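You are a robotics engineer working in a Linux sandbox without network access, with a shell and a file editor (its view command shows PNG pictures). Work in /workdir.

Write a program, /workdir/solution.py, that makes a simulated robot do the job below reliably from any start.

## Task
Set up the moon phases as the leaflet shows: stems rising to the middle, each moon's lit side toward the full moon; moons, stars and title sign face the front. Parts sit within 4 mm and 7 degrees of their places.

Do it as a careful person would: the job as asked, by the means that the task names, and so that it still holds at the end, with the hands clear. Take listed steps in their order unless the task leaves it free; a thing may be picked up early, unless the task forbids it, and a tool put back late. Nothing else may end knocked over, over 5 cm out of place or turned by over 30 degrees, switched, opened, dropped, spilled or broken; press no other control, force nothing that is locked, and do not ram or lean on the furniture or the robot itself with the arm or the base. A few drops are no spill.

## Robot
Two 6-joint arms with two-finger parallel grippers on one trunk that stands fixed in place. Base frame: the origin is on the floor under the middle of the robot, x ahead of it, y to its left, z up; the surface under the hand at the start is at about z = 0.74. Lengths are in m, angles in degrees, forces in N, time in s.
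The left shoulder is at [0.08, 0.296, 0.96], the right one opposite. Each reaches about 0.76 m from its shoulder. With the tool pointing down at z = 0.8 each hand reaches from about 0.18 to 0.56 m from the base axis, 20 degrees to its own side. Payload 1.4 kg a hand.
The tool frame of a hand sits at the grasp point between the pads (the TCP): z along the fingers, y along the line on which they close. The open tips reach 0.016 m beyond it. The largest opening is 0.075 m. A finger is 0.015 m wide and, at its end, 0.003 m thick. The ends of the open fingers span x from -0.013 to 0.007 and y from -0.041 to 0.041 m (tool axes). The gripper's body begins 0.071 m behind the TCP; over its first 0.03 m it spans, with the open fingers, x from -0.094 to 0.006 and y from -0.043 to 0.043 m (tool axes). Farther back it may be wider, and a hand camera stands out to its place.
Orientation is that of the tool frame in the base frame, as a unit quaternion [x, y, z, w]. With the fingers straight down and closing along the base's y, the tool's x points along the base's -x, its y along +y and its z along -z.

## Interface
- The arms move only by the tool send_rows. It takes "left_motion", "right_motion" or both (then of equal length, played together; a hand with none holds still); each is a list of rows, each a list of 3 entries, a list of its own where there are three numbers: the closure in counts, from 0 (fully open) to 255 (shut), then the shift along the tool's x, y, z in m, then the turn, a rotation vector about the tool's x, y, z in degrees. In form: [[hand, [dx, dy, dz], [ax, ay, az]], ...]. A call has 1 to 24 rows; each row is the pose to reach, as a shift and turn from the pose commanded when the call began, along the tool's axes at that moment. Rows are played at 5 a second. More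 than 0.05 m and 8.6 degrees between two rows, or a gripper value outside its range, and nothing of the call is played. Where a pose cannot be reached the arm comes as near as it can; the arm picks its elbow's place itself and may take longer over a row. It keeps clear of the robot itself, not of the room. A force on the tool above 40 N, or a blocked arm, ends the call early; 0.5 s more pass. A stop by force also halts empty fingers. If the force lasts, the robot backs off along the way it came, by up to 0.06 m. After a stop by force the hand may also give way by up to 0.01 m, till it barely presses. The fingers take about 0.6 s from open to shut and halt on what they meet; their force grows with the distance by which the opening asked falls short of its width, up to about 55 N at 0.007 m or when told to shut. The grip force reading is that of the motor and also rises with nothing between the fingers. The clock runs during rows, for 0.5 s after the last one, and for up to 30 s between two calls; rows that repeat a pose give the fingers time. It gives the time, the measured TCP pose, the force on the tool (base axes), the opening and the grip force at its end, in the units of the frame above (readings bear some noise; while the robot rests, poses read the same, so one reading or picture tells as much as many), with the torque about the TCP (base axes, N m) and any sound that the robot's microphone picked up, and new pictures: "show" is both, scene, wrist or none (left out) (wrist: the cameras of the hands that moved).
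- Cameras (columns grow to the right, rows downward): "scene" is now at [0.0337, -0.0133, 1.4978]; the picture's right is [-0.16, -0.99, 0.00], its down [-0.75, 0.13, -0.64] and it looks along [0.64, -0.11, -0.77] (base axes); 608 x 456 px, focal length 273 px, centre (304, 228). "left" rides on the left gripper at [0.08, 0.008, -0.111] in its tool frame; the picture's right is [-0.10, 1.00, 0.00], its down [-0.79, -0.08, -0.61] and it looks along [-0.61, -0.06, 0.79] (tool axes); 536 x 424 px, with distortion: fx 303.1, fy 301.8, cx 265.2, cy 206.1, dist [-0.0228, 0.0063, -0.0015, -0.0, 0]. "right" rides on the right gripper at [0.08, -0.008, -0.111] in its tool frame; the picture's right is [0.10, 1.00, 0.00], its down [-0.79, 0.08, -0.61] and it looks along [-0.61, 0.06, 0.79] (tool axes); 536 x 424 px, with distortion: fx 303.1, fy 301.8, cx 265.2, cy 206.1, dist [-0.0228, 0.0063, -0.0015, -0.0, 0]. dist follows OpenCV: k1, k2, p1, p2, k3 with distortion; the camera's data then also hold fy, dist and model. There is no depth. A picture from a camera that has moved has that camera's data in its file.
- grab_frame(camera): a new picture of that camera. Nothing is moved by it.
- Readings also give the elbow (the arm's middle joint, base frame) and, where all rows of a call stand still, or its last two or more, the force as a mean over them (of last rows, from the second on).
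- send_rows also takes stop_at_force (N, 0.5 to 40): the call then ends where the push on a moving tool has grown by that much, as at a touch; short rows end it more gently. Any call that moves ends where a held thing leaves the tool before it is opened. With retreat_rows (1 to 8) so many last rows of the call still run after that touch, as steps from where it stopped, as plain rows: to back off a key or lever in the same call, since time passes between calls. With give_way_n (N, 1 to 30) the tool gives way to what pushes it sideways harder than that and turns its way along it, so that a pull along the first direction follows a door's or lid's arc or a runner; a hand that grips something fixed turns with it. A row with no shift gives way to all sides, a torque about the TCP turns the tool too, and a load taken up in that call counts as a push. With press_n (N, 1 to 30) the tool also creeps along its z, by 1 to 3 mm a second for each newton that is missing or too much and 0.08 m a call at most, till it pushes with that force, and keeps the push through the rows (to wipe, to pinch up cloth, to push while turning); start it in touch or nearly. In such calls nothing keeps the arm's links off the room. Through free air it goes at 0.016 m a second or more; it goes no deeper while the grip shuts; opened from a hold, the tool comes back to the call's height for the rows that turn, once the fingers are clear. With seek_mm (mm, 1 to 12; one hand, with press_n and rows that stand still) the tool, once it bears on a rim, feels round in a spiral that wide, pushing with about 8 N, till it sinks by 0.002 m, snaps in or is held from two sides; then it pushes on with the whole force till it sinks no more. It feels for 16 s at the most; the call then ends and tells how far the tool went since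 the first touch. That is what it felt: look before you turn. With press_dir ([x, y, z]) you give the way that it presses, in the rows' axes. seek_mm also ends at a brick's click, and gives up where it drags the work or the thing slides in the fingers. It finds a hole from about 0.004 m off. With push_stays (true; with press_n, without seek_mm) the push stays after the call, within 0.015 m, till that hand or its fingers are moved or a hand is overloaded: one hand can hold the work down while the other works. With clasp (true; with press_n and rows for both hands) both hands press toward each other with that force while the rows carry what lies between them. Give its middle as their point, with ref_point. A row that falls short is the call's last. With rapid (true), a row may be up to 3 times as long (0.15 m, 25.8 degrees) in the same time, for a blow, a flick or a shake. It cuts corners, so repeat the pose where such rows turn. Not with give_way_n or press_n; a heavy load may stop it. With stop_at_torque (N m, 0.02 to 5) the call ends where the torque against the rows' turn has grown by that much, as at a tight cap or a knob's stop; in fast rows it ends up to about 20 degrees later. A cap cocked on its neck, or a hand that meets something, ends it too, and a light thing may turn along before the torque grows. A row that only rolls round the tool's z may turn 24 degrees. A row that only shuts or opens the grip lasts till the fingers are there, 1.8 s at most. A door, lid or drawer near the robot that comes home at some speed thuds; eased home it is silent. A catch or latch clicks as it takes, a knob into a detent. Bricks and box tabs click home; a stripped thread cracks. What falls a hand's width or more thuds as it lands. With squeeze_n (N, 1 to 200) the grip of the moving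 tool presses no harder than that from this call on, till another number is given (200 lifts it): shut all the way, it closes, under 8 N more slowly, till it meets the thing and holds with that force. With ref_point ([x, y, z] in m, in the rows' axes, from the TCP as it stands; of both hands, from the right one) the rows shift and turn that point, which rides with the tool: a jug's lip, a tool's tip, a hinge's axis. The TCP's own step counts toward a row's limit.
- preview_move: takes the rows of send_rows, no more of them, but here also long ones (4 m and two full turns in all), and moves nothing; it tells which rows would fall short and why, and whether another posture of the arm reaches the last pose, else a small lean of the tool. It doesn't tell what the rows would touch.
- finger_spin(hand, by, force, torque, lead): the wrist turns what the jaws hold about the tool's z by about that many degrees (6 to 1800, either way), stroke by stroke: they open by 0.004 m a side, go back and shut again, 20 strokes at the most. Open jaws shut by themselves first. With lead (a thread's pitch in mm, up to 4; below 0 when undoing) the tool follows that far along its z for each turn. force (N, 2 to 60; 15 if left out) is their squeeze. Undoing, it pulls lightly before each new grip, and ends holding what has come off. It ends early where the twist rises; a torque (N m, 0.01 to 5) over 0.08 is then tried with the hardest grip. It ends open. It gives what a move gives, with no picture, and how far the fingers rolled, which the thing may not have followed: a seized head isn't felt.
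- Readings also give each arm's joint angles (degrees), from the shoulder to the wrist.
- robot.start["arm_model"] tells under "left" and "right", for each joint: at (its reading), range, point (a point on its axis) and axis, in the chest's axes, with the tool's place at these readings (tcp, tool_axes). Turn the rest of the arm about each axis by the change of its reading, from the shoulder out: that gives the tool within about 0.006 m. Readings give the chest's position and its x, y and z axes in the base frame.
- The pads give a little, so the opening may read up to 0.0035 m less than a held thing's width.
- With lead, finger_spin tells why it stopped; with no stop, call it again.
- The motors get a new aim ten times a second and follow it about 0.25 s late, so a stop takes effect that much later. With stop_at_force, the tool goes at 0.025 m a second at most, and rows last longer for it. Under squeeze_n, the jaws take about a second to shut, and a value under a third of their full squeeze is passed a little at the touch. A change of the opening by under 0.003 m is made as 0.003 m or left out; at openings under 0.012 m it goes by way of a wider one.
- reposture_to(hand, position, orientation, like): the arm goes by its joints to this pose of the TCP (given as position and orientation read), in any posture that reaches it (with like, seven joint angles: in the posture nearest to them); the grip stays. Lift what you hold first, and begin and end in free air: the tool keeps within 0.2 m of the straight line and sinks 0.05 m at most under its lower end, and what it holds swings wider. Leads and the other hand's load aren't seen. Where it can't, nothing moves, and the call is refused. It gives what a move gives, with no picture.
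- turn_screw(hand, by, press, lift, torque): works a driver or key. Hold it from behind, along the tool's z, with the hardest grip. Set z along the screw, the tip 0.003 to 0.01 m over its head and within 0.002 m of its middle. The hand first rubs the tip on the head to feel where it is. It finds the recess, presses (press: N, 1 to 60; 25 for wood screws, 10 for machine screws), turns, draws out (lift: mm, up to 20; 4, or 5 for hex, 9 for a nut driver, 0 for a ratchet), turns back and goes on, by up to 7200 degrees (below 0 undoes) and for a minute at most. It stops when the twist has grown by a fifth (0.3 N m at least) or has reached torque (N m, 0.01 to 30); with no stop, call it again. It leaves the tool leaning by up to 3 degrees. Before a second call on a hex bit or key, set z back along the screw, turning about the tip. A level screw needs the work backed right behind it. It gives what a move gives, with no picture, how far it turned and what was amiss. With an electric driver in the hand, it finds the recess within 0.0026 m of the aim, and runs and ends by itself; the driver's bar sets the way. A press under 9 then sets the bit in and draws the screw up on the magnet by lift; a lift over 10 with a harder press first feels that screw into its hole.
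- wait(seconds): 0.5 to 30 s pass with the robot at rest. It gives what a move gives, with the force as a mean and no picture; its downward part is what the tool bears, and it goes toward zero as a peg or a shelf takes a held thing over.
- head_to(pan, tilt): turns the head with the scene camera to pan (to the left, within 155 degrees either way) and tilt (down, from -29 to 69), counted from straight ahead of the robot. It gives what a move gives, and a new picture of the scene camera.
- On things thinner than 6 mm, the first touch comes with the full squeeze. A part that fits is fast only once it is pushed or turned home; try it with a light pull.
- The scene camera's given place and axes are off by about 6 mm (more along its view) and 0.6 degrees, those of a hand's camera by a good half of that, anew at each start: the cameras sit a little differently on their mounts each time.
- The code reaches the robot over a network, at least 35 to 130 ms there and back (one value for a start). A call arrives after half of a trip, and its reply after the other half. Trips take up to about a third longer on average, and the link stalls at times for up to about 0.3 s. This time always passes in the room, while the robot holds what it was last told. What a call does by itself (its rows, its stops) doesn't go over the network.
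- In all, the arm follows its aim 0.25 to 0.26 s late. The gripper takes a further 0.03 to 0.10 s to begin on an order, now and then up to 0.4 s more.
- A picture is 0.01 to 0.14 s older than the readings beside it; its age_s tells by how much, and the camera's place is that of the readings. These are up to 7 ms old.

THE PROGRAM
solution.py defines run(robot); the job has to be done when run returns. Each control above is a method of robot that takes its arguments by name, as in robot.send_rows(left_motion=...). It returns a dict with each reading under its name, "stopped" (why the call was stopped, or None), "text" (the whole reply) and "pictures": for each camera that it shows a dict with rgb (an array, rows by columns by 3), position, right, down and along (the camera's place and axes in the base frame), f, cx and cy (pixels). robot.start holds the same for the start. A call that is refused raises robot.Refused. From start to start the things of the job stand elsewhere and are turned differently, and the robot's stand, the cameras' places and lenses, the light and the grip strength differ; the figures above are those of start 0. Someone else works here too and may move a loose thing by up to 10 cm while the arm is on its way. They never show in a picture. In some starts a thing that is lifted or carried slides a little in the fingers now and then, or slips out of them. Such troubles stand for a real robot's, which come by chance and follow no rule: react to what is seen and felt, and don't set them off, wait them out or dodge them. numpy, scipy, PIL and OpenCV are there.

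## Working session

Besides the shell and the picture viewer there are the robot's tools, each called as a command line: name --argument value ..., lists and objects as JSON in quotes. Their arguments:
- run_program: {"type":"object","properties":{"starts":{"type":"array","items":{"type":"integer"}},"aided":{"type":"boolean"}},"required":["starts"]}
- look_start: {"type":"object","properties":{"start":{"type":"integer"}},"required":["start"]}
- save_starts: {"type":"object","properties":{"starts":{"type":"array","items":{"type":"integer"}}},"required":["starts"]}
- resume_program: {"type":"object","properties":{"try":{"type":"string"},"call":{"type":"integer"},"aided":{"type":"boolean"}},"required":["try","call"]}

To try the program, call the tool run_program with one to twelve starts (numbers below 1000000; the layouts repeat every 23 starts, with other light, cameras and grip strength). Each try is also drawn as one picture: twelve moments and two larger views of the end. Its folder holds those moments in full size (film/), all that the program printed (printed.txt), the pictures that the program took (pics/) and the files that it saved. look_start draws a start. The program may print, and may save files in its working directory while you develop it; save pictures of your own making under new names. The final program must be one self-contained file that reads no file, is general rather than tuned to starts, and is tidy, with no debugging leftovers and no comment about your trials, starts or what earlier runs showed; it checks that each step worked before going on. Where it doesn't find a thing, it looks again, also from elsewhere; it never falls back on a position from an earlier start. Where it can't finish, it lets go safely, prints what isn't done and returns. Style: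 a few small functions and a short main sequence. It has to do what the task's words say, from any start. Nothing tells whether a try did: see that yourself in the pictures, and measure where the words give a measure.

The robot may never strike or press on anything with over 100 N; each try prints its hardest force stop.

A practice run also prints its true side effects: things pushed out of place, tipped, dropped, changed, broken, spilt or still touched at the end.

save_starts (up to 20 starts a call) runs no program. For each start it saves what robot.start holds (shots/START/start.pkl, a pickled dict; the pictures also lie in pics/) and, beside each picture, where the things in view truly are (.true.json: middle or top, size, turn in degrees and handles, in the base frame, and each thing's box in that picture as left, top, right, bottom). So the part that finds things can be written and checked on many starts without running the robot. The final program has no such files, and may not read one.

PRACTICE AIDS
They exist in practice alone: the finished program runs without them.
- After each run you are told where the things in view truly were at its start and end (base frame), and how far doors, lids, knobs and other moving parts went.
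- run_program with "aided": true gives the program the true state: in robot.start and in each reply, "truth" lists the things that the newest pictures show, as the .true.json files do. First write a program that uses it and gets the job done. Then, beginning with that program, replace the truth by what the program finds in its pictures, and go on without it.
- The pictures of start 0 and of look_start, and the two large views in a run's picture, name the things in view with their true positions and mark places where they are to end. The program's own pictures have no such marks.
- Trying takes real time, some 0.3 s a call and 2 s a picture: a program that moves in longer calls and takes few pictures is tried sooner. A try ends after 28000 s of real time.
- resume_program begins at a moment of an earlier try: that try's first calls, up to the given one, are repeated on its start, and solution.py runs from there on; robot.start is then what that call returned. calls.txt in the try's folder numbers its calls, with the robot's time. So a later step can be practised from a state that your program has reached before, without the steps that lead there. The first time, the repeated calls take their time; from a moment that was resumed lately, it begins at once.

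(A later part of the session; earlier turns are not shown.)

```bash
cd /workdir && cat src/i_job.py src/h_loose.py
```

```text
# ---------------------------------------------------------------- the job

class Job:
    def __init__(self, robot):
        self.robot, self.kit, self.head_error, self.first_sight = robot, Kit(), np.zeros(3), None
        self.arms = [Arm(robot, self.kit, name) for name in ("left", "right")]
        self.arms[0].other, self.arms[1].other = self.arms[::-1]

    def survey(self):
        """Maps the table with the head camera, the arms out of the way."""
        for arm in self.arms:
            arm.park()
        for pan, tilt in ((0, 60), (15, 55), (-15, 55)):
            shot = Shot(self.robot.head_to(pan=pan, tilt=tilt)["pictures"]["scene"])
            shot.camera = shift(*self.head_error) @ shot.camera
            missing = map_table(self.kit, shot)
            if not missing:
                break
        if not all(board.known for board in missing):
            raise Setback("cannot find the " + " and the ".join(board.name for board in missing))
        return shot

    def calibrate(self):
        """Lets each hand find its fingers and its rack, and shifts the map to where the hands see it."""
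        for arm, rack in zip(self.arms, (self.kit.moon_rack, self.kit.stem_rack)):
            spot = put(rack.pose, [0, 0, 0.02])
            for heading in (0, 30, -30):
                look_from(arm, spot, bearing(arm, spot) + heading, 5)
                if arm.find_fingers():
                    break
                print("SETBACK (fingers not found)")
            arm.wood = board_tone(arm.past_hands(arm.locate(rack, wide=True)), rack)
        self.head_error = -np.mean([arm.error[6:] for arm in self.arms], 0) * [1, 1, 0]
        for thing in self.kit.boards + [self.kit.leaflet]:
            if thing.local is not None:
                thing.local = shift(*self.head_error) @ thing.local
        for arm in self.arms:
            arm.error[6:] += self.head_error
            arm.usual = arm.error.copy()

    def bring_stand(self):
        for _ in range(6):
            route, gain = stand_route(self.kit)
            print("route", len(route), gain, route[0][:2, 3], yaw_of(route[0]), route[-1][:2, 3], yaw_of(route[-1]))
            if gain < 1.5 or len(route) < 3:
                return
            arm, grip, count = plan_slide(self.arms, route)
            slide(arm, grip, route[:count])
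            self.survey()

    def find_moons(self):
        arm, rack, views = self.arms[0], self.kit.moon_rack, []
        spot = put(rack.pose, [0, 0, 0.035])
        for heading, tilt in ((-45, 20), (0, 30), (45, 20)):
            look_from(arm, spot, bearing(arm, spot) + heading, tilt)
            views.append(arm.past_hands(arm.locate(rack)))
        name_moons(self.kit, self.kit.moons, views)

    def prepare(self):
        for step in (self.survey, self.calibrate, self.find_moons, self.survey, self.bring_stand):
            self.persist(step)
        self.first_sight = self.survey()
        for part in self.kit.parts:
            part.seats = [(part.on, part.local), (self.kit.stand, part.place)]

    def likely_spots(self, part):
        """Where a lost part may be: in a seat, on the table or caught on other parts below where it was, or where something is new."""
        last, others = put(part.last_seen, [0, 0, part.middle]), self.kit.cloud(self.kit.leaflet)
        news = list(new_spots(self.kit, self.first_sight, self.survey(), last))
        seats = [put(board.pose @ local, [0, 0, part.middle]) for board, local in part.seats]
        below = others[(norm((others - last)[:, :2], axis=1) < 0.04) & (others[:, 2] < last[2] + 0.03), 2].max(initial=0)
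        return ([seat for seat in seats if norm(seat - last) < 0.01] + [news[0], np.r_[last[:2], TABLE + 0.02]]
                + [np.r_[last[:2], below]] * int(below > TABLE + 0.06) + news[1:])

    def find_part(self, part):
        """Searches the likely spots, from several sides, till the part is seen clearly; else takes the best that was seen."""
        if part.known:
            part.lose()
        spots, finds = self.likely_spots(part), [(0, None, None)]
        for heading, least in ((0, 0.56), (50, 0.5), (-50, 0.45)):
            for spot in spots:
                if finds[-1][0] < 0.68:
                    with suppress(Blocked):
                        finds.append(find_near(self.arms[int(spot[1] < 0)], part, spot, heading))
            quality, on, local = max(finds, key=lambda found: found[0])
            if quality > least:
                part.on, part.local = on, local
                print("   at rest", put(part.pose, [0, 0, part.middle]) * 1000, lean_of(part.pose))
                return
        raise Blocked(f"the {part.name} is nowhere to be seen")

    def seated(self, part):
        return part.on is self.kit.stand and part.local[2, 3] < part.place[2, 3] + 0.0035 and lean_of(part.local) < 10

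    def done(self, part):
        return self.seated(part) and straight(part)

    def set_part(self, part):
        if part.on is None:
            self.find_part(part)
        if part.on is None:
            retrieve(self.arms, part)
        elif part.on in self.kit.boards and not self.seated(part):
            pick(self.arms, part)
        if part.passing:
            hand_over(part.on, part)
        if part.on in self.arms:
            place(part.on, part)
        twist(self.arms, part)

    def build(self):
        """Sets the parts in their order. One that is blocked waits till another is set."""
        tries, waiting = dict.fromkeys(self.kit.parts, 0), []
        while True:
            ready = [part for part in self.kit.parts if not self.done(part) and tries[part] < 7 and part not in waiting
                     and (part.stem is None or self.done(part.stem))]
            if not ready:
                return
            part = ready[0]
            tries[part] += 1
            try:
                self.set_part(part)
                waiting.clear()
            except Setback as setback:
                self.recover(setback, part)
                if part.on in self.arms and tries[part] in (4, 7):
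                    self.persist(lay_down, part.on, part)
                elif part.on not in self.arms and isinstance(setback, Blocked):
                    tries[part] -= part.known
                    waiting.append(part)

    def inspect(self, aside):
        """Looks at the stand from four places and measures what is on it; a part that is not seen there is lost."""
        stand, views, maps = self.kit.stand, [], []
        for arm in self.arms:
            arm.other.park()
            for along, heading in ((-0.02, -5), (0.08, -35)):
                look_from(arm, put(stand.pose, [-along * arm.side, 0, 0.11]), yaw_of(stand.pose) + 90 + heading * arm.side + aside, 20)
                views.append(arm.past_hands(arm.locate(stand)))
                maps.append(colour_maps(views[-1], arm.wood))
        self.arms[1].park()
        crowned = [moon.stem for moon in self.kit.moons if moon.on is stand]
        for part in self.kit.parts:
            if part.on is stand and part not in crowned:
                try:
                    measure_standing(self.arms[0], part, views, loosely=True)
                    self.arms[0].log("final " + part.name, between(part.place, part.local))
                    print("      ", true_error(self.kit, part), "off", off_place(part) * 1000)
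                except Missing:
                    print("SETBACK missing at the end", part.name)
                    part.lose()
        for moon in self.kit.moons:
            if moon.on is stand and lit_side_wrong(moon, views, maps):
                print("SETBACK lit side wrong", moon.name)
                moon.local = moon.local @ turn("z", 180)

    def recover(self, setback, thing):
        """Draws back, notes what has failed or gone missing and maps the table anew."""
        print("SETBACK", setback)
        thing.failed, thing.tried = thing.failed + thing.tried, []
        if isinstance(setback, Missing) and setback.part is thing and thing.on not in self.arms and thing in self.kit.parts:
            thing.lose()
        for last in (False, False, True):
            for arm in self.arms:
                arm.retreat()
                arm.error, arm.last_fix = arm.usual.copy(), np.zeros(3)
            with suppress(*[] if last else [Setback]):
                return self.survey()

    def persist(self, step, *args):
        for _ in range(3):
            try:
                return step(*args)
            except Setback as setback:
                self.recover(setback, self.kit.stand)
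        return step(*args)

    def withdraw(self):
        """Puts down what a hand still holds and takes both hands clear."""
        for arm in self.arms:
            if arm.held:
                with suppress(Setback):
                    lay_down(arm, arm.held)
        for arm in self.arms:
            with suppress(Setback):
                arm.park()

    def undone(self):
        return [part.name for part in self.kit.parts if not self.done(part)]


def run(robot):
    job = Job(robot)
    try:
        job.prepare()
        for aside in (0, 25, -25):
            job.build()
            job.persist(job.inspect, aside)
            if not job.undone():
                break
    except Setback as setback:
        print("Gave up:", setback)
    job.withdraw()
    if job.undone():
        print("Not done:", ", ".join(job.undone()))


# ---------------------------------------------------------------- parts that have fallen

def new_spots(kit, before, after, last_spot):
    """Spots where the head camera sees outlines that were not there before and that no known part explains."""
    after = past_leaflet(kit, after.past(part for part in kit.parts if part.on not in kit.boards[1:]))
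    spots, square = lattice(MAP_X, MAP_Y, [TABLE + 0.012]).reshape(len(MAP_X), len(MAP_Y), 3), np.ones((3, 3))
    old, new = [sample(norm(cv2.morphologyEx(tones(shot.rgb), cv2.MORPH_GRADIENT, square), axis=2) * free,
                       shot.pixels(np.eye(4), spots)) for shot, free in ((before, 1), (after, after.free))]
    gain = cv2.GaussianBlur(np.clip(new - cv2.dilate(old, square) - 0.05, 0, 0.3), (0, 0), 0.02 / CELL)
    gain *= (abs(MAP_Y) < 0.55) / (1 + (norm((spots - last_spot)[..., :2], axis=2) / 0.2) ** 2)
    for _ in range(3):
        spot = spots.reshape(-1, 3)[gain.argmax()]
        print("   new spot", spot * 1000, gain.max() * 1000)
        gain[norm(spots - spot, axis=2) < 0.06] = 0
        yield spot


def glances(arm):
    """Pictures from two steps aside and from where the hand is, as far as there is room."""
    here, cloud, views = arm.pose, arm.obstacles(), []
    arm.rest_here()
    steps = [here @ turn("z", angle) @ shift(0.04, 0, -0.01) @ turn("z", -angle) for angle in range(0, 360, 30)]
    rooms = np.array([min(min(arm.room(P, arm.gap, cloud), arm.ease(P) / 300, 0.02)
                          for P in (T, tool_pose(arm.side, joints(arm.side, T) + SIDLE))) for T in steps + [here]])
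    first = np.minimum(rooms[:-1], np.roll(rooms[:-1], 4)).argmax()
    for k in (first, (first - 4) % len(steps)):
        if rooms[k] > 0.006:
            arm.sidle(steps[k])
            views.append(arm.look())
    (arm.sidle if rooms[-1] > 0.004 else arm.glide)(here)
    return views + [arm.look()]


def showing(arm, part, views):
    """The pictures without the hands and the other parts; a stem, or the sign that is sought, is told by its brass."""
    for shot in views:
        shot = shot.past(arm.kit.but(part)).without(shot.camera @ inv(arm.mount), finger_corners(arm.opening) + BODY[:1])
        yield by_brass(shot, arm.wood) if isinstance(part, Stem if part.known else (Stem, Sign)) else shot


def pin_down(views, part, model, T, reach, wobble):
    """The pose of a part that lies within reach and about wobble degrees of T, and the share of it that is seen there."""
    centre, spread = put(T, [0, 0, part.middle]), wobble * np.array([1, 1, 1 if part.period else 0.01])
    turns = np.random.default_rng(0).normal(0, np.radians(spread), (60, 3))
    attitudes = [shift(*-centre) @ T @ shift(z=part.middle) @ nudge([0, 0, 0, *step]) @ shift(z=-part.middle) for step in turns]
    starts = hunt(views, model, centre, attitudes, lattice(*[span(-reach, reach, 0.0015)] * 3))[:3]
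    fits = [fit(views, model, M, [0.004] * 3 + [*spread], (4, 3, 2, 2), least=30 * len(views)) for M in starts]
    return max(fits, key=lambda found: found[1])


def unrest(kit, points):
    """How far points are from just touching the table or a board's top, and from staying out of the boards' sides."""
    heights, inside = points[:, 2] - TABLE, 0
    for board in kit.boards:
        depth = (np.array(board.size[:2]) / 2 - abs(put(inv(board.pose), points)[:, :2])).min(1)
        over = (depth > 0) & (heights > board.size[2] - depth)
        heights, inside = heights - over * board.size[2], max(inside, depth[~over].max(initial=0))
    return abs(heights.min()) + inside / 2


def at_rest(kit, part, T, eye):
    """The pose near T along the line of sight in which the part rests on the table or a board; T, if it is far above them."""
    sight, points = put(T, [0, 0, part.middle]) - eye, put(T, np.vstack(part.solids + [part.points]))
    steps = np.outer(span(-0.02, 0.02, 0.0005), sight / norm(sight))
    step = min(steps, key=lambda step: unrest(kit, points + step) + norm(step) / 4)
    return shift(*step) @ T if unrest(kit, points + step) < 0.01 else T


def resting_pose(kit, part, views, seen, quality):
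    """How a part that was seen rests: flat, if that fits the pictures about as well, else as it was seen."""
    eye, middle = views[-1].camera[:3, 3], shift(z=part.middle)
    flat = (upright(*(seen @ middle)[:3, 3], np.degrees(np.arctan2(seen[0, 2], -seen[1, 2])))
            @ turn("x", 90) @ turn("z", 180 * (seen[2, 1] < 0)) @ inv(middle))
    flat, flat_quality = fit(views, part.edges, at_rest(kit, part, flat, eye), [0.004, 0.001, 0.004, 0.3, 4, 0.01], (4, 3, 2, 2))
    print("   flat", flat_quality)
    T = at_rest(kit, part, flat if flat_quality > quality - 0.08 else seen, eye)
    if isinstance(part, Sign):
        flips = [np.diag([x, y, x * y, 1]) for x in (1, -1) for y in (1, -1)]
        T = min([T @ middle @ flip @ inv(middle) for flip in flips], key=lambda M: norm(between(part.last_seen, M)[3:]))
    return T


def locate_near(arm, spot):
    """Corrects the arm's pose by the large board nearest to a spot, if that can be seen."""
    with suppress(Setback):
        arm.locate(min(arm.kit.boards[:3], key=lambda board: norm(put(board.pose, board.points) - spot, axis=1).min()))


def past_leaflet(kit, shot):
    """A picture without the leaflet's print."""
    patches = [lattice((x, x + 0.043), [0], (z, z + 0.045)) for x, z in lattice(span(-0.215, 0.172, 0.044), span(0.02, 0.245, 0.046))]
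    return shot.without(kit.leaflet.pose @ turn("x", -20), patches) if kit.leaflet.known else shot


def chance(views, part, T):
    """The share of a part's outline that also finds edges just beyond the part, as it does along any long straight edge."""
    steps = np.diag(1.3 * np.ptp(part.points, axis=0).clip(0.02))[::2]
    return max(fit(views, part.edges, T @ shift(*step), [0.001] * 3 + [1] * 3, (3, 2), least=30 * len(views))[1] for step in (*steps, *-steps))


def find_near(arm, part, spot, heading):
    """Looks for a part round a spot, in a seat, lying or leaning; gives how well it is seen, what it is on and its pose there."""
    arm.other.park()
    look_from(arm, spot, bearing(arm, spot) + heading, 0, 0.25)
    locate_near(arm, spot)
    views, middle = list(showing(arm, part, glances(arm))), shift(z=part.middle)
    if spot[2] < TABLE + 0.03:
        views = [past_leaflet(arm.kit, shot) for shot in views]
    uprights = [turn("z", yaw) @ inv(middle) for yaw in range(0, 360, 6)]
    fallen = [turn("z", 360 * a) @ turn("x", 90 * b ** 3) @ turn("z", 360 * c) @ turn("x", 90 if d < 0.5 else -90) @ inv(middle)
              for a, b, c, d in np.random.default_rng(0).random((1200, 4))]
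    shifts = lattice(*[span(-0.055, 0.055, 0.0018)] * 2, span(-0.016, 0.044, 0.004))
    starts = hunt(views, part.edges, np.r_[spot[:2], max(TABLE + 0.02, spot[2] - 0.02)], fallen + uprights, shifts)[:30:5]
    finds = [pin_down(views, part, part.edges, T, 0.008, 4) for T in starts]
    for board, local in part.seats:
        model = partial(part.edges, low=max(0, board.size[2] - local[2, 3]))
        start = hunt(views, model, (board.pose @ local @ middle)[:3, 3], uprights, lattice(*[(-0.002, 0, 0.002)] * 3))[0]
        finds.append(pin_down(views, part, model, start, 0.008, 4))
    seen, quality = max([(T, q - max(0, chance(views, part, T) - 0.2)) for T, q in finds], key=lambda found: found[1])
    print("   found", part.name, quality, put(seen, [0, 0, part.middle]) * 1000, lean_of(seen), "spot", spot * 1000)
    for board, local in part.seats:
        miss = ((seen - board.pose @ local) @ middle)[:3, 3]
        if norm(miss) < 0.018 and norm(np.cross(miss, views[-1].camera[:3, 2])) < 0.009 and abs(seen[2, 2]) > 0.975:
            yaw = yaw_of(part.last_seen) + wrap(yaw_of(seen) - yaw_of(part.last_seen), 180)
            return quality, board, upright(*local[:3, 3], yaw - yaw_of(board.pose))
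    return quality, None, resting_pose(arm.kit, part, views, seen, quality)


FINGER_POINTS = np.vstack([P[(P @ faces[:, :3].T + faces[:, 3]).max(1) < 0.001] for piece, faces in zip(FINGER, FINGER_FACES)
                           for P in [lattice(*[span(a, b, 0.005) for a, b in zip(piece.min(0), piece.max(0))])]])
TIP_POINTS = np.array([(x, y, 16 - 32 * k) for k in span(0, 1, 0.05) for x in span(7, -4 - 29 * k, 6) for y in (0, 3 + 5 * k)]) / 1000


def tip_room(kit, T, gap):
    """The distance from the fingertips to the nearest board."""
    points = put(T, np.vstack([(TIP_POINTS + [0, gap / 2, 0]) * [1, side, 1] for side in (1, -1)]))
    return min((abs(put(inv(board.pose), points)) - np.array(board.size) * [0.5, 0.5, 1]).max(1).min() for board in kit.boards)


def berth(kit, part, poses, gap):
    """How far a hand in these poses stays from the other parts, which are easily knocked."""
    cloud = kit.cloud(part, part.stem, *kit.boards) + [0, 0, 1]
    return min(clearance(shift(z=1) @ T, gap, cloud) for T in poses)


def takeovers(taker, part, hold, hold_width):
    """The grips, the best first, with which a hand can take a part from the other one's hold and set it in its place."""
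    kit, aloft, options = taker.kit, shift(z=1.5), []
    fingers = [(FINGER_POINTS + [0, hold_width / 2, 0]) * [1, side, 1] for side in (1, -1)]
    giver = put(aloft @ hold, np.vstack(fingers + [BODY_POINTS]))
    there = near(kit.cloud(part, part.stem), kit.stand.pose @ part.place)
    for grip, width in part.grips:
        placing = place_options(taker, part, grip, width, there)[0]
        for yaw in range(0, 360, 30) if part.period == 0 else [0]:
            T = aloft @ turn("z", yaw) @ grip
            room = min(clearance(P, width + 3 * SPARE, giver) for P in way_in(T)) if placing > -0.5 else 0
            if room > 0.006:
                hidden = blindness(taker, T @ shift(z=-0.03), put(T, [0, 0, 0.01]), giver)
                options.append((placing + min(room, 0.02) / 0.02 - min(hidden, 1) - 5 * width, yaw, grip, width))
    return sorted(options, key=lambda option: -option[0])


def plan_retrieval(arms, part):
    """The arm and grip that take a loose part, and whether it then has to be passed to the other hand."""
    kit, options = arms[0].kit, []
    cloud, ends = near(kit.cloud(), part.pose), [np.eye(4), shift(z=2 * part.middle) @ turn("x", 180)]
    there = near(kit.cloud(part, part.stem), kit.stand.pose @ part.place)
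    poses = [part.pose @ end for end in ends[:1 + isinstance(part, Stem)]]
    direct = [(P @ turn("z", yaw), grip, width, False) for P in poses for grip, width in part.grips
              for yaw in (range(0, 360, 20) if part.period == 0 else [0])]
    for arm, (P, grip, width, passing) in itertools.product(arms, direct + [(P, *g, True) for P in poses for g in part.passing_grips]):
        T = P @ grip
        if T[2, 2] < -0.5:
            raised = shift(z=0.007 * passing) @ T
            score = min(comfort(arm, way_in(raised) + [shift(z=0.04) @ T], width + 1.5 * SPARE, cloud), 0.8)
            if score > 0.3:
                score = min([score] + [tip_room(kit, M, width + 1.5 * SPARE) / 0.009 for M in way_in(raised)])
            if score > 0.3:
                hidden = min(blindness(arm, T @ shift(z=-0.03), put(T, [0, 0, 0.008]), near(kit.cloud(part), T)), 1)
                room = min(berth(kit, part, way_in(T), width + 1.5 * SPARE), 0.025) / 0.04
                merit = score + room - 0.3 * hidden - abs(T[2, 1]) - 0.2 * passing - part.misgiving(arm, grip) / 2
                options.append((merit, arm, P, grip, width, passing))
    for _, arm, P, grip, width, passing in sorted(options, key=lambda option: -option[0])[:60:2]:
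        if takeovers(arm.other, part, grip, width) if passing else place_options(arm, part, grip, width, there)[0] > -0.3:
            return arm, P, grip, width, passing
    raise Blocked(f"no grip takes the fallen {part.name}")


def touches(part):
    """Spots for the fingertips, and the headings in which they then move a part: a stem by its end, others by their top."""
    if not isinstance(part, Stem):
        return [(put(part.pose, [0, 0, part.middle]) + [0, 0, 0.003], range(0, 360, 15))]
    ends = [part.pose @ shift(z=-0.009), part.pose @ shift(z=part.length + 0.009) @ turn("x", 180)]
    return [(T[:3, 3] + [0, 0, -0.004] + aside * np.cross([0, 0, 1], T[:3, 2]), yaw_of(T @ turn("y", -90)) + span(-30, 30, 15))
            for T in ends for aside in (-0.003, 0, 0.003)]


def plan_drag(arms, part):
    """The arm, the pose of its shut fingers and the stroke that bring a part into the open and toward the robot's middle."""
    kit, points, options = arms[0].kit, put(part.pose, part.points), []
    cloud = near(kit.cloud(part), part.pose, 0.4)
    walls = cloud[cloud[:, 2] > points[:, 2].min() + 0.006, :2]

    def crowding(stroke):
        gaps = np.array([cdist((points + k * stroke)[:, :2], walls).min(1, initial=0.025) for k in span(0.2, 1, 0.2)])
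        return 2 - (gaps.min(1).mean() + gaps.mean()) / 0.025 + 3 * norm((points.mean(0) + stroke)[:2] - [0.35, 0])
    for spot, headings in touches(part):
        strokes = [stroke for length in (0.05, 0.1)
                   for stroke in sorted([length * turn("z", heading)[:3, 0] for heading in headings], key=crowding)[:2]]
        gains = [crowding(np.zeros(3)) - crowding(stroke) for stroke in strokes]
        for arm, yaw, tilt, lean in itertools.product(arms, range(0, 360, 30), (0, 20, 40), (0, -15, 15)):
            T = shift(*spot) @ hand(yaw, tilt) @ turn("x", lean) @ shift(-0.0015, 0, -0.016)
            for stroke, gain in zip(strokes, gains):
                poses = way_in(shift(z=0.008) @ T) + [shift(*stroke * k + [0, 0, 0.008]) @ T for k in (0.33, 0.67, 1)]
                score = min(comfort(arm, poses, 0, cloud), 1)
                score = min([score] + [tip_room(kit, M, 0) / 0.006 for M in poses if score > 0.3])
                if score > 0.3 and gain > 0.05:
                    room = min(berth(kit, part, poses, 0), 0.025) / 0.04
                    merit = 2 * gain + score + room - (tilt + abs(lean)) / 150 - part.misgiving(arm, inv(part.pose) @ T)
                    options.append((merit, arm, T, stroke))
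    if not options:
        raise Blocked(f"no grip takes the fallen {part.name}")
    return max(options, key=lambda option: option[0])[1:]


def plan_handover(giver, part):
    """The pose in which a part is held out, and the turn, grip and width with which the other hand takes it."""
    taker, hold, cloud = giver.other, inv(part.local), giver.kit.cloud(part)
    spots = lattice((0.34, 0.39), (-0.06, 0, 0.06), (1.0, 1.06))
    poses = np.array([pose(R, spot) for R in Rotation.random(700, 0) for spot in spots])

    def easy(arm, grip):
        return np.minimum(arm.ease(poses @ grip), arm.ease(poses @ grip @ shift(z=-0.07)) + 4)
    giving, options = easy(giver, hold), []
    for merit, yaw, grip, width in takeovers(taker, part, hold, giver.opening)[:40]:
        both = np.minimum(giving, easy(taker, turn("z", yaw) @ grip))
        options += [(merit + min(both[i], 25) / 25, poses[i], yaw, grip, width) for i in np.argsort(-both)[:3] if both[i] > 8]
    for _, P, yaw, grip, width in sorted(options, key=lambda option: -option[0]):
        hands = [(giver.side, P @ hold), (taker.side, P @ turn("z", yaw) @ grip)]
        if arm_gap(*hands) > 0.04 and min(clearance(T @ shift(z=-back), OPEN, cloud) for _, T in hands for back in (0, 0.07)) > 0.03:
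            return P, yaw, grip, width
    raise Setback(f"the {part.name} cannot be passed on")


def come_near(arm, part, grip, gap):
    """Brings the hand to just short of a part that is on no board, by the sight of the part; gives the pose seen."""
    model = arm.other.view_of(part, part.pose) if part.on else part.edges
    arm.travel(standoff(arm, part.pose @ grip, gap, 0.06), gap=gap)
    if not part.on:
        locate_near(arm, part.pose[:3, 3])
    views = list(showing(arm, part, glances(arm)))
    seen, quality = pin_down(views, part, model, part.pose, *((0.024, 3) if part.on else (0.012, 1)))
    arm.log(f"loose {quality:.2f} {len(views)}", between(part.pose, seen))
    if quality < 0.35:
        raise Missing(part)
    if berth(arm.kit, part, way_in(seen @ grip), gap) < 0:
        raise Setback(f"the {part.name} lies too close to others")
    for back in (0.035, 0.018):
        arm.glide(seen @ grip @ shift(z=-back))
        arm.settle(seen @ grip @ shift(z=-back), [0, 0, 0], 0.001)
        closer, quality = fit(list(showing(arm, part, [arm.look()])), model, seen, [0.001] * 3 + [0.5] * 3, (6, 4, 3, 2, 2))
        arm.log(f"loose {quality:.2f}", between(seen, closer))
        seen = closer if quality > 0.4 else seen
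    return seen


def take_loose(arm, part, grip, width, spare, press=0.0):
    part.tried = [(arm, grip)]
    seen = come_near(arm, part, grip, width + spare)
    arm.glide(seen @ grip, shift(z=-press) @ seen @ grip, step=0.004)
    shut_on(arm, part, width, width + spare)
    offset = between(arm.pose, seen @ grip)
    arm.log("in hand", offset)
    part.on, part.local = arm, nudge(offset * [1, 0, 1, 0, 1, 0]) @ inv(grip)


def drag_free(arms, part):
    arm, start, stroke = plan_drag(arms, part)
    print("drag", part.name, arm.name, start[:3, 3] * 1000, stroke * 1000, start[2, :3])
    arm.other.park()
    grip = inv(part.pose) @ start
    part.tried = [(arm, grip)]
    start = come_near(arm, part, grip, 0) @ grip
    arm.glide(start, *[shift(*k * stroke - [0, 0, 0.01]) @ start for k in (0, 0.5, 1)], step=0.005)
    arm.log("dragged", between(start, arm.pose))
    arm.glide(shift(z=0.008) @ arm.pose, shift(z=0.008) @ arm.pose @ shift(z=-0.035))
    part.local = shift(*stroke * 0.8) @ part.local


def retrieve(arms, part):
    try:
        arm, part.local, grip, width, passing = plan_retrieval(arms, part)
    except Blocked:
        drag_free(arms, part)
        raise Missing(part) from None
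    print("retrieve", part.name, arm.name, passing, grip[:3, 3] * 1000, (part.pose @ grip)[2, :3])
    arm.other.park()
    take_loose(arm, part, grip, width, 1.5 * SPARE, 0.007 * passing)
    part.passing = passing
    arm.glide(shift(z=0.04) @ arm.pose, step=0.006)


def hand_over(giver, part):
    held_out, yaw, grip, width = plan_handover(giver, part)
    print("hand over", held_out[:3, 3], yaw, grip[:3, 3] * 1000, width, lean_of(grip @ turn("y", 180)))
    giver.other.park()
    giver.travel(held_out @ inv(part.local))
    part.local = part.local @ turn("z", yaw)
    take_loose(giver.other, part, grip, width, 3 * SPARE)
    part.passing = False
    giver.fingers(giver.opening + 2 * SPARE)
    giver.glide(giver.pose @ shift(z=-0.06))
    giver.park()


def lay_down(arm, part):
    """Lets go of a part just above a free spot of the table."""
    cloud, load, options = arm.obstacles(), put(part.local, part.points), []
    hull = np.vstack(finger_corners(arm.opening) + BODY + [load])
    for x, y, yaw, tilt in itertools.product(span(0.24, 0.5, 0.04), span(-0.2, 0.4, 0.05), (-60, 0, 60), (0, 20)):
        T = shift(x, y * arm.side) @ hand(yaw, tilt)
        T[2, 3] = TABLE + 0.004 - put(T, hull)[:, 2].min()
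        free = cdist(put(T, load), cloud).min()
        if min(arm.ease(T), arm.ease(shift(z=0.04) @ T)) > 5 and clearance(T, 0.05, cloud) > 0.0035:
            options.append((min(free, 0.08) - abs(y) / 50, T))
    arm.travel(*[shift(z=0.04) @ T for _, T in sorted(options, key=lambda option: -option[0])[:6]])
    arm.rest_here()
    arm.glide(shift(z=-0.045) @ arm.pose, step=0.005)
    part.lose()
    arm.retreat()
```

```bash
cd /workdir && cat src/c_things.py | head -230; cat dev/lg.sh dev/res.sh dev/sm.sh
```

```text
# ---------------------------------------------------------------- the things of the kit

class Thing:
    """Something that stands on the table, rests on another thing or rides in a hand."""
    lean = 0

    def __init__(self, name):
        self.name, self.on, self.local, self.stem = name, None, None, None
        self.passing, self.last_seen, self.seats, self.tried, self.failed = False, None, [], [], []

    def misgiving(self, arm, grip):
        """A penalty for a grip like one that has failed on this thing."""
        return 0.3 * sum(other is arm and norm(between(grip, used) * [100, 100, 100, 4, 4, 4]) < 1 for other, used in self.failed)

    def lose(self):
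        self.last_seen, self.on, self.local, self.passing = self.pose, None, None, False

    @property
    def pose(self):
        return self.local if self.on is None else self.on.pose @ self.local

    @property
    def known(self):
        return self.local is not None and getattr(self.on, "known", True)


class Board(Thing):
    """The stand, a rack or the slotted block; marks are the edges of its holes and slots."""

    def __init__(self, name, size, marks=()):
        super().__init__(name)
        self.size, self.marks = size, list(marks)
        self.points = lattice(*[span(-s / 2, s / 2, 0.008) for s in size[:2]], size[2:])

    def edges(self, eye):
        return np.vstack([box(eye, self.size)] + self.marks)


def cylinder(radius, low, high):
    return np.vstack([hole(0, 0, z, radius)[:, :3] for z in (low, high)])


def grips(width, heights, yaws, tilts, offsets=(0,)):
    """Ways to hold a part 10 mm behind the fingertips: the tool's pose in the part's frame, and the width."""
    return [(shift(x, 0, z) @ hand(yaw, tilt) @ shift(z=-0.006), width)
            for x, z, yaw, tilt in itertools.product(offsets, heights, yaws, tilts)]


def passing_grips(width, heights, yaws, depth, frame=np.eye(4)):
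    """Ways to take a lying part at one end with the very fingertips, only to pass it to the other hand."""
    tilts = [side * tilt for side in (1, -1) for tilt in range(60, 121, 10)]
    return [(frame @ T @ shift(z=depth - 0.01), width) for T, _ in grips(width, heights, yaws, tilts)]


class Stem(Thing):
    period, depth, play = 0, 0.018, [0.0003, 0.0003, 0.0003, 2, 2, 0.01]

    def __init__(self, length):
        super().__init__(f"{length * 1000:.0f} mm stem")
        self.length, self.middle = length, length / 2
        self.points = lattice((-0.003, 0.003), (-0.003, 0.003), span(0, length, 0.005))
        self.solids = [cylinder(0.004, 0, length)]
        self.cores = [faces_of(cylinder(0.0032, 0.001, length - 0.001))]
        heights = [z for z in (length - 0.012, length - 0.028, length - 0.044) if z > 0.035]
        self.grips = grips(0.008, heights, [0], range(15, 61, 5))
        self.passing_grips = passing_grips(0.008, np.arange(0.009, length / 2 - 0.012, 0.016), range(0, 360, 10), 0.004)

    def edges(self, eye, low=0.0):
        if isinstance(self.on, Arm) and not self.passing:
            return rod(eye, 0.004, low, max(low + 0.004, inv(self.local)[2, 3] - 0.012), foot=low == 0, step=0.002)
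        return rod(eye, 0.004, low, self.length, foot=low == 0, top=True)


class Star(Thing):
    period, depth, middle, play = 180, 0.018, 0.040, [0.0003, 0.0003, 0.0003, 2, 2, 5]

    def __init__(self):
        super().__init__("star")
        angles, radii = np.radians(90 + 36 * np.arange(10)), np.tile([0.0158, 0.007], 5)
        self.outline = np.c_[radii * np.cos(angles), np.zeros(10), self.middle + radii * np.sin(angles)]
        self.solids = [np.vstack([self.outline + [0, y, 0] for y in (-0.004, 0.004)]),
                       cylinder(0.004, 0, 0.03)]
        self.cores = [faces_of(np.vstack([self.outline[np.array([1, 3, 5, 7, 9, tip])] * 0.9 + [0, y, self.middle / 10]
                                          for y in (-0.0035, 0.0035)])) for tip in range(0, 10, 2)]
        self.cores.append(faces_of(cylinder(0.0032, 0.001, 0.03)))
        self.points = np.vstack([self.solids[0], lattice((-0.003, 0.003), (-0.003, 0.003), span(0, 0.03, 0.005))])
        self.grips = (grips(0.008, [self.middle + 0.002, self.middle + 0.007], (0, 180), range(0, 56, 5))
                      + grips(0.030, [self.middle + 0.005], (90, -90), range(15, 56, 5)))
        self.passing_grips = passing_grips(0.008, [0.008], range(0, 360, 10), 0.004)

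    def edges(self, eye, low=0.0):
        near = np.array([0, 0.004 * np.sign(eye[1]), 0])
        edges = [rod(eye, 0.004, low, 0.029, foot=low == 0)]
        after = np.roll(self.outline, -1, 0)
        facing = (np.cross([0, 1, 0], after - self.outline) * (eye - after)).sum(1) > 0
        for i, (a, b) in enumerate(zip(self.outline, after)):
            edges.append(line(a + near, b + near, 0.002))
            if facing[i]:
                edges.append(line(a - near, b - near, 0.002))
            if facing[i] or facing[i - 1]:
                edges.append(line(a - near, a + near, 0.0015))
        edges = np.vstack(edges)
        on_pin = (abs(edges[:, 0]) < 0.004) & (abs(edges[:, 2] - 0.0325) < 0.003)
        return unhidden(edges[~on_pin], eye, [(np.eye(4), faces) for faces in self.cores])


class Moon(Thing):
    """terminator is where the lit part begins, in radii along x: -1 for the full moon."""
    depth, middle, radius, play = 0.0125, 0.037, 0.022, [0.0015, 0.0015, 0.0003, 1.5, 2, 5]

    def __init__(self, name, terminator):
        super().__init__(name)
        self.terminator, self.period = terminator, 180 if terminator == -1 else 360
        rim = self.rim(np.arange(0, 360, 15), 0)[:, :3]
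        self.solids = [np.vstack([rim + [0, y, 0] for y in (-0.0045, 0.0045)]),
                       cylinder(0.007, 0, 0.016)]
        self.cores = [faces_of(np.vstack([self.rim(np.arange(0, 360, 20), y, 0.0212)[:, :3] for y in (-0.0026, 0.0026)])),
                      faces_of(cylinder(0.0062, 0.0005, 0.016))]
        inner = lattice(span(-0.012, 0.012, 0.008), (-0.0045, 0.0045), self.middle + span(-0.012, 0.012, 0.008))
        self.points = np.vstack(self.solids + [inner])
        self.grips = (grips(0.009, [self.middle + 0.01, self.middle + 0.017], (0, 180), range(0, 56, 5))
                      + grips(0.044, [self.middle], (90, -90), range(15, 56, 5)))
        self.passing_grips = passing_grips(0.014, [0.006], range(0, 360, 10), 0.007)

    def rim(self, degrees, y, radius=radius):
        return arc(np.array([0, y, self.middle]), radius, degrees, v=(0, 0, 1))

    def edges(self, eye, low=0.0):
        near, angles = np.sign(eye[1]), np.arange(-68, 249, 8)
        outward = np.c_[np.cos(np.radians(angles)), np.zeros(len(angles)), np.sin(np.radians(angles))]
        facing = outward @ (eye - [0, 0, self.middle]) > self.radius
        lit = (outward[:, 0] > 0) | (self.terminator == -1)
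        edges = [rod(eye, 0.007, 0, 0.012, foot=True, step=0.002), self.rim(angles[facing], -0.003 * near),
                 self.rim(angles[facing == lit], 0.003 * near), self.rim(angles[lit & ~facing], 0.0045 * near, 0.0215)]
        if self.terminator > -1 and abs(eye[1]) > 0.15 * norm(eye):
            edges.append(self.rim(span(-60, 60, 10), 0.0045 * near, 0.0215) * [self.terminator, 1, 1, self.terminator, 1, 1])
        return unhidden(np.vstack(edges), eye, [(np.eye(4), faces) for faces in self.cores])


class Sign(Thing):
    """It goes in leaning to the front, so that the gripper's body clears the moons."""
    lean = 12
    period, depth, middle, size, play = 360, 0.008, 0.014, (0.1, 0.004, 0.028), [0.001, 0.0005, 0.0003, 3, 0.2, 0.5]

    def __init__(self):
        super().__init__("title sign")
        self.points = lattice(span(-0.05, 0.05, 0.005), (-0.002, 0.002), (0, 0.014, 0.028))
        self.solids = [lattice((-0.05, 0.05), (-0.002, 0.002), (0, 0.028))]
        self.cores = [faces_of(lattice((-0.049, 0.049), (-0.0015, 0.0015), (0.001, 0.027)))]
        self.grips = grips(0.004, [0.027], (0, 180), range(0, 31, 5), (-0.02, 0, 0.02))
        self.passing_grips = passing_grips(0.028, (-0.04, 0.04), (90, -90), 0.002, shift(z=0.014) @ turn("y", 90))

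    def edges(self, eye, low=0.0):
        edges = box(eye, self.size, 0.003)
        return edges[edges[:, 2] >= low]


HOLE_Y, SLOT_Y, STAND_TOP = 0.010, -0.021, 0.026
STEMS = [(0.116, 0, (0, 1)), (0.094, 0.05, (1, 0)), (0.094, -0.05, (1, 1)), (0.072, 0.1, (-1, 0)),
         (0.072, -0.1, (-1, 1)), (0.05, 0.15, (0, -1)), (0.05, -0.15, (-1, -1))]
STARS = [(-0.195, (0, 0)), (0.195, (1, -1))]
MOONS = [("full moon", -1), ("gibbous moon", -0.5), ("half moon", 0), ("crescent moon", 0.5)]
# The robot's own plate and shoulders, and the room's door beside the table.
FIXTURES = [lattice((0.11, 0.135, 0.16), span(-0.42, 0.42, 0.015), (0.8, 0.85, 0.9)),
            lattice((0.11, 0.14), span(-0.15, 0.15, 0.015), (0.93, 0.96)),
            *[hole(0.06, y, z, 0.07)[:, :3] for y in (-0.3, 0.3) for z in span(0.92, 1.1, 0.03)],
            lattice(span(0.0, 0.24, 0.03), [-0.53], span(0.75, 1.3, 0.03))]


class Kit:
    """All things and where they are believed to be. A part's place is its goal in the stand's frame."""

    def __init__(self):
        slot = [line((-0.0505, SLOT_Y + y, STAND_TOP), (0.0505, SLOT_Y + y, STAND_TOP), 0.005) for y in (-0.0023, 0.0023)]
        slot += [line((x, SLOT_Y - 0.001, STAND_TOP), (x, SLOT_Y + 0.001, STAND_TOP), 0.0004) for x in (-0.0505, 0.0505)]
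        holes = [hole(x, HOLE_Y, STAND_TOP - 0.0015, 0.0043) for x in [s[1] for s in STEMS] + [s[0] for s in STARS]]
        self.stand = Board("stand", (0.43, 0.064, STAND_TOP), slot + holes)
        self.stem_rack = Board("stem rack", (0.15, 0.185, 0.018), [
            hole(x, y - 0.0025, 0.0172, 0.0046) for x, y in lattice((-0.055, 0, 0.055), (-0.065, 0, 0.065))])
        self.moon_rack = Board("moon rack", (0.15, 0.22, 0.014))
        self.block = Board("slotted block", (0.12, 0.032, 0.014))
        self.leaflet = Thing("leaflet")
        self.boards = [self.stand, self.stem_rack, self.moon_rack, self.block]
        self.stems, self.stars, self.moons, self.sign = [], [], [], Sign()
        for length, x, cell in STEMS:
            self.stems.append(self.racked(Stem(length), x, cell))
            moon = Moon(*MOONS[round(abs(x) / 0.05)])
            moon.stem = self.stems[-1]
            moon.place = moon.stem.place @ upright(0, 0, length - Moon.depth, 180 * (x > 0))
            self.moons.append(moon)
        self.stars = [self.racked(Star(), x, cell) for x, cell in STARS]
        self.sign.on, self.sign.local = self.block, shift(z=0.006)
        self.sign.place = shift(0, SLOT_Y, STAND_TOP - Sign.depth)
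        self.parts = self.stems + self.moons + self.stars + [self.sign]

    def racked(self, part, x, cell):
        part.on, part.local = self.stem_rack, shift(0.055 * cell[0], 0.065 * cell[1] - 0.0025, 0.004)
        part.place = shift(x, HOLE_Y, STAND_TOP - part.depth)
        return part

    def but(self, *parts):
        return [part for part in self.parts if part not in parts]

    def emptied(self, board):
        """Whether all the parts that began on a board have left it."""
        own = [part for part in self.parts if part.seats and part.seats[0][0] is board]
        return bool(own) and all(part.on is not board for part in own)

    def model(self, board):
        """Edge model of a board with the parts that are on it."""
        parts = [p for p in self.parts if p.on is board]
        cores = [(p.local, faces) for p in parts for faces in p.cores]

        def edges(eye):
            found = [moved(p.local, p.edges(put(inv(p.local), eye), board.size[2] - p.local[2, 3] + 0.002)) for p in parts]
            return unhidden(np.vstack([board.edges(eye)] + found), eye, cores)
        return edges

    def cloud(self, *skip):
        """Points on all that a hand must keep clear of."""
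        things = [t for t in self.boards + self.parts + [self.leaflet] if t not in skip and t.known]
        return np.vstack([put(t.pose, t.points) for t in things] + FIXTURES)
# compact log: lg.sh run [from-regex]
grep -v " q 0\.[6-9]\| sink \|  opening\| slide \| held \[\| hand \[\| grasp \[\| align \|TRUE.*vs\| swing " /workdir/runs/$1*/dbg/log.txt | sed 's/  */ /g' | cut -c1-${2:-150}
# res.sh run call 'python statements'
d=$(ls -d /workdir/runs/$1* | head -1); f=$d/dbg/c$2.pkl; [ -n "$4" ] && f=$4
cat > /workdir/solution.py <<EOT
exec(open('/workdir/dev/lib.py').read()); exec(open('/workdir/dev/hooks.py').read())
def run(robot):
    job=restore('$f',Spy(robot)); kit=job.kit
    $3
    whole(job,False)
EOT
for r in /workdir/runs/$1_start*; do echo "$(basename $r): $(grep CHECK $r/dbg/log.txt | sed "s/ moon//g; s/yaw //g; s/tilt /t/g; s/'//g; s/star 3[89][0-9.]*mm[^,]*,//; s/title sign unseen//" | cut -c1-200) ends=$(grep -c ' ends ' $r/dbg/log.txt) parts=$(grep -c ^PART $r/dbg/log.txt) minq=$(grep -o ' q 0\.[0-9]*' $r/dbg/log.txt | sort | head -1)"; done
```

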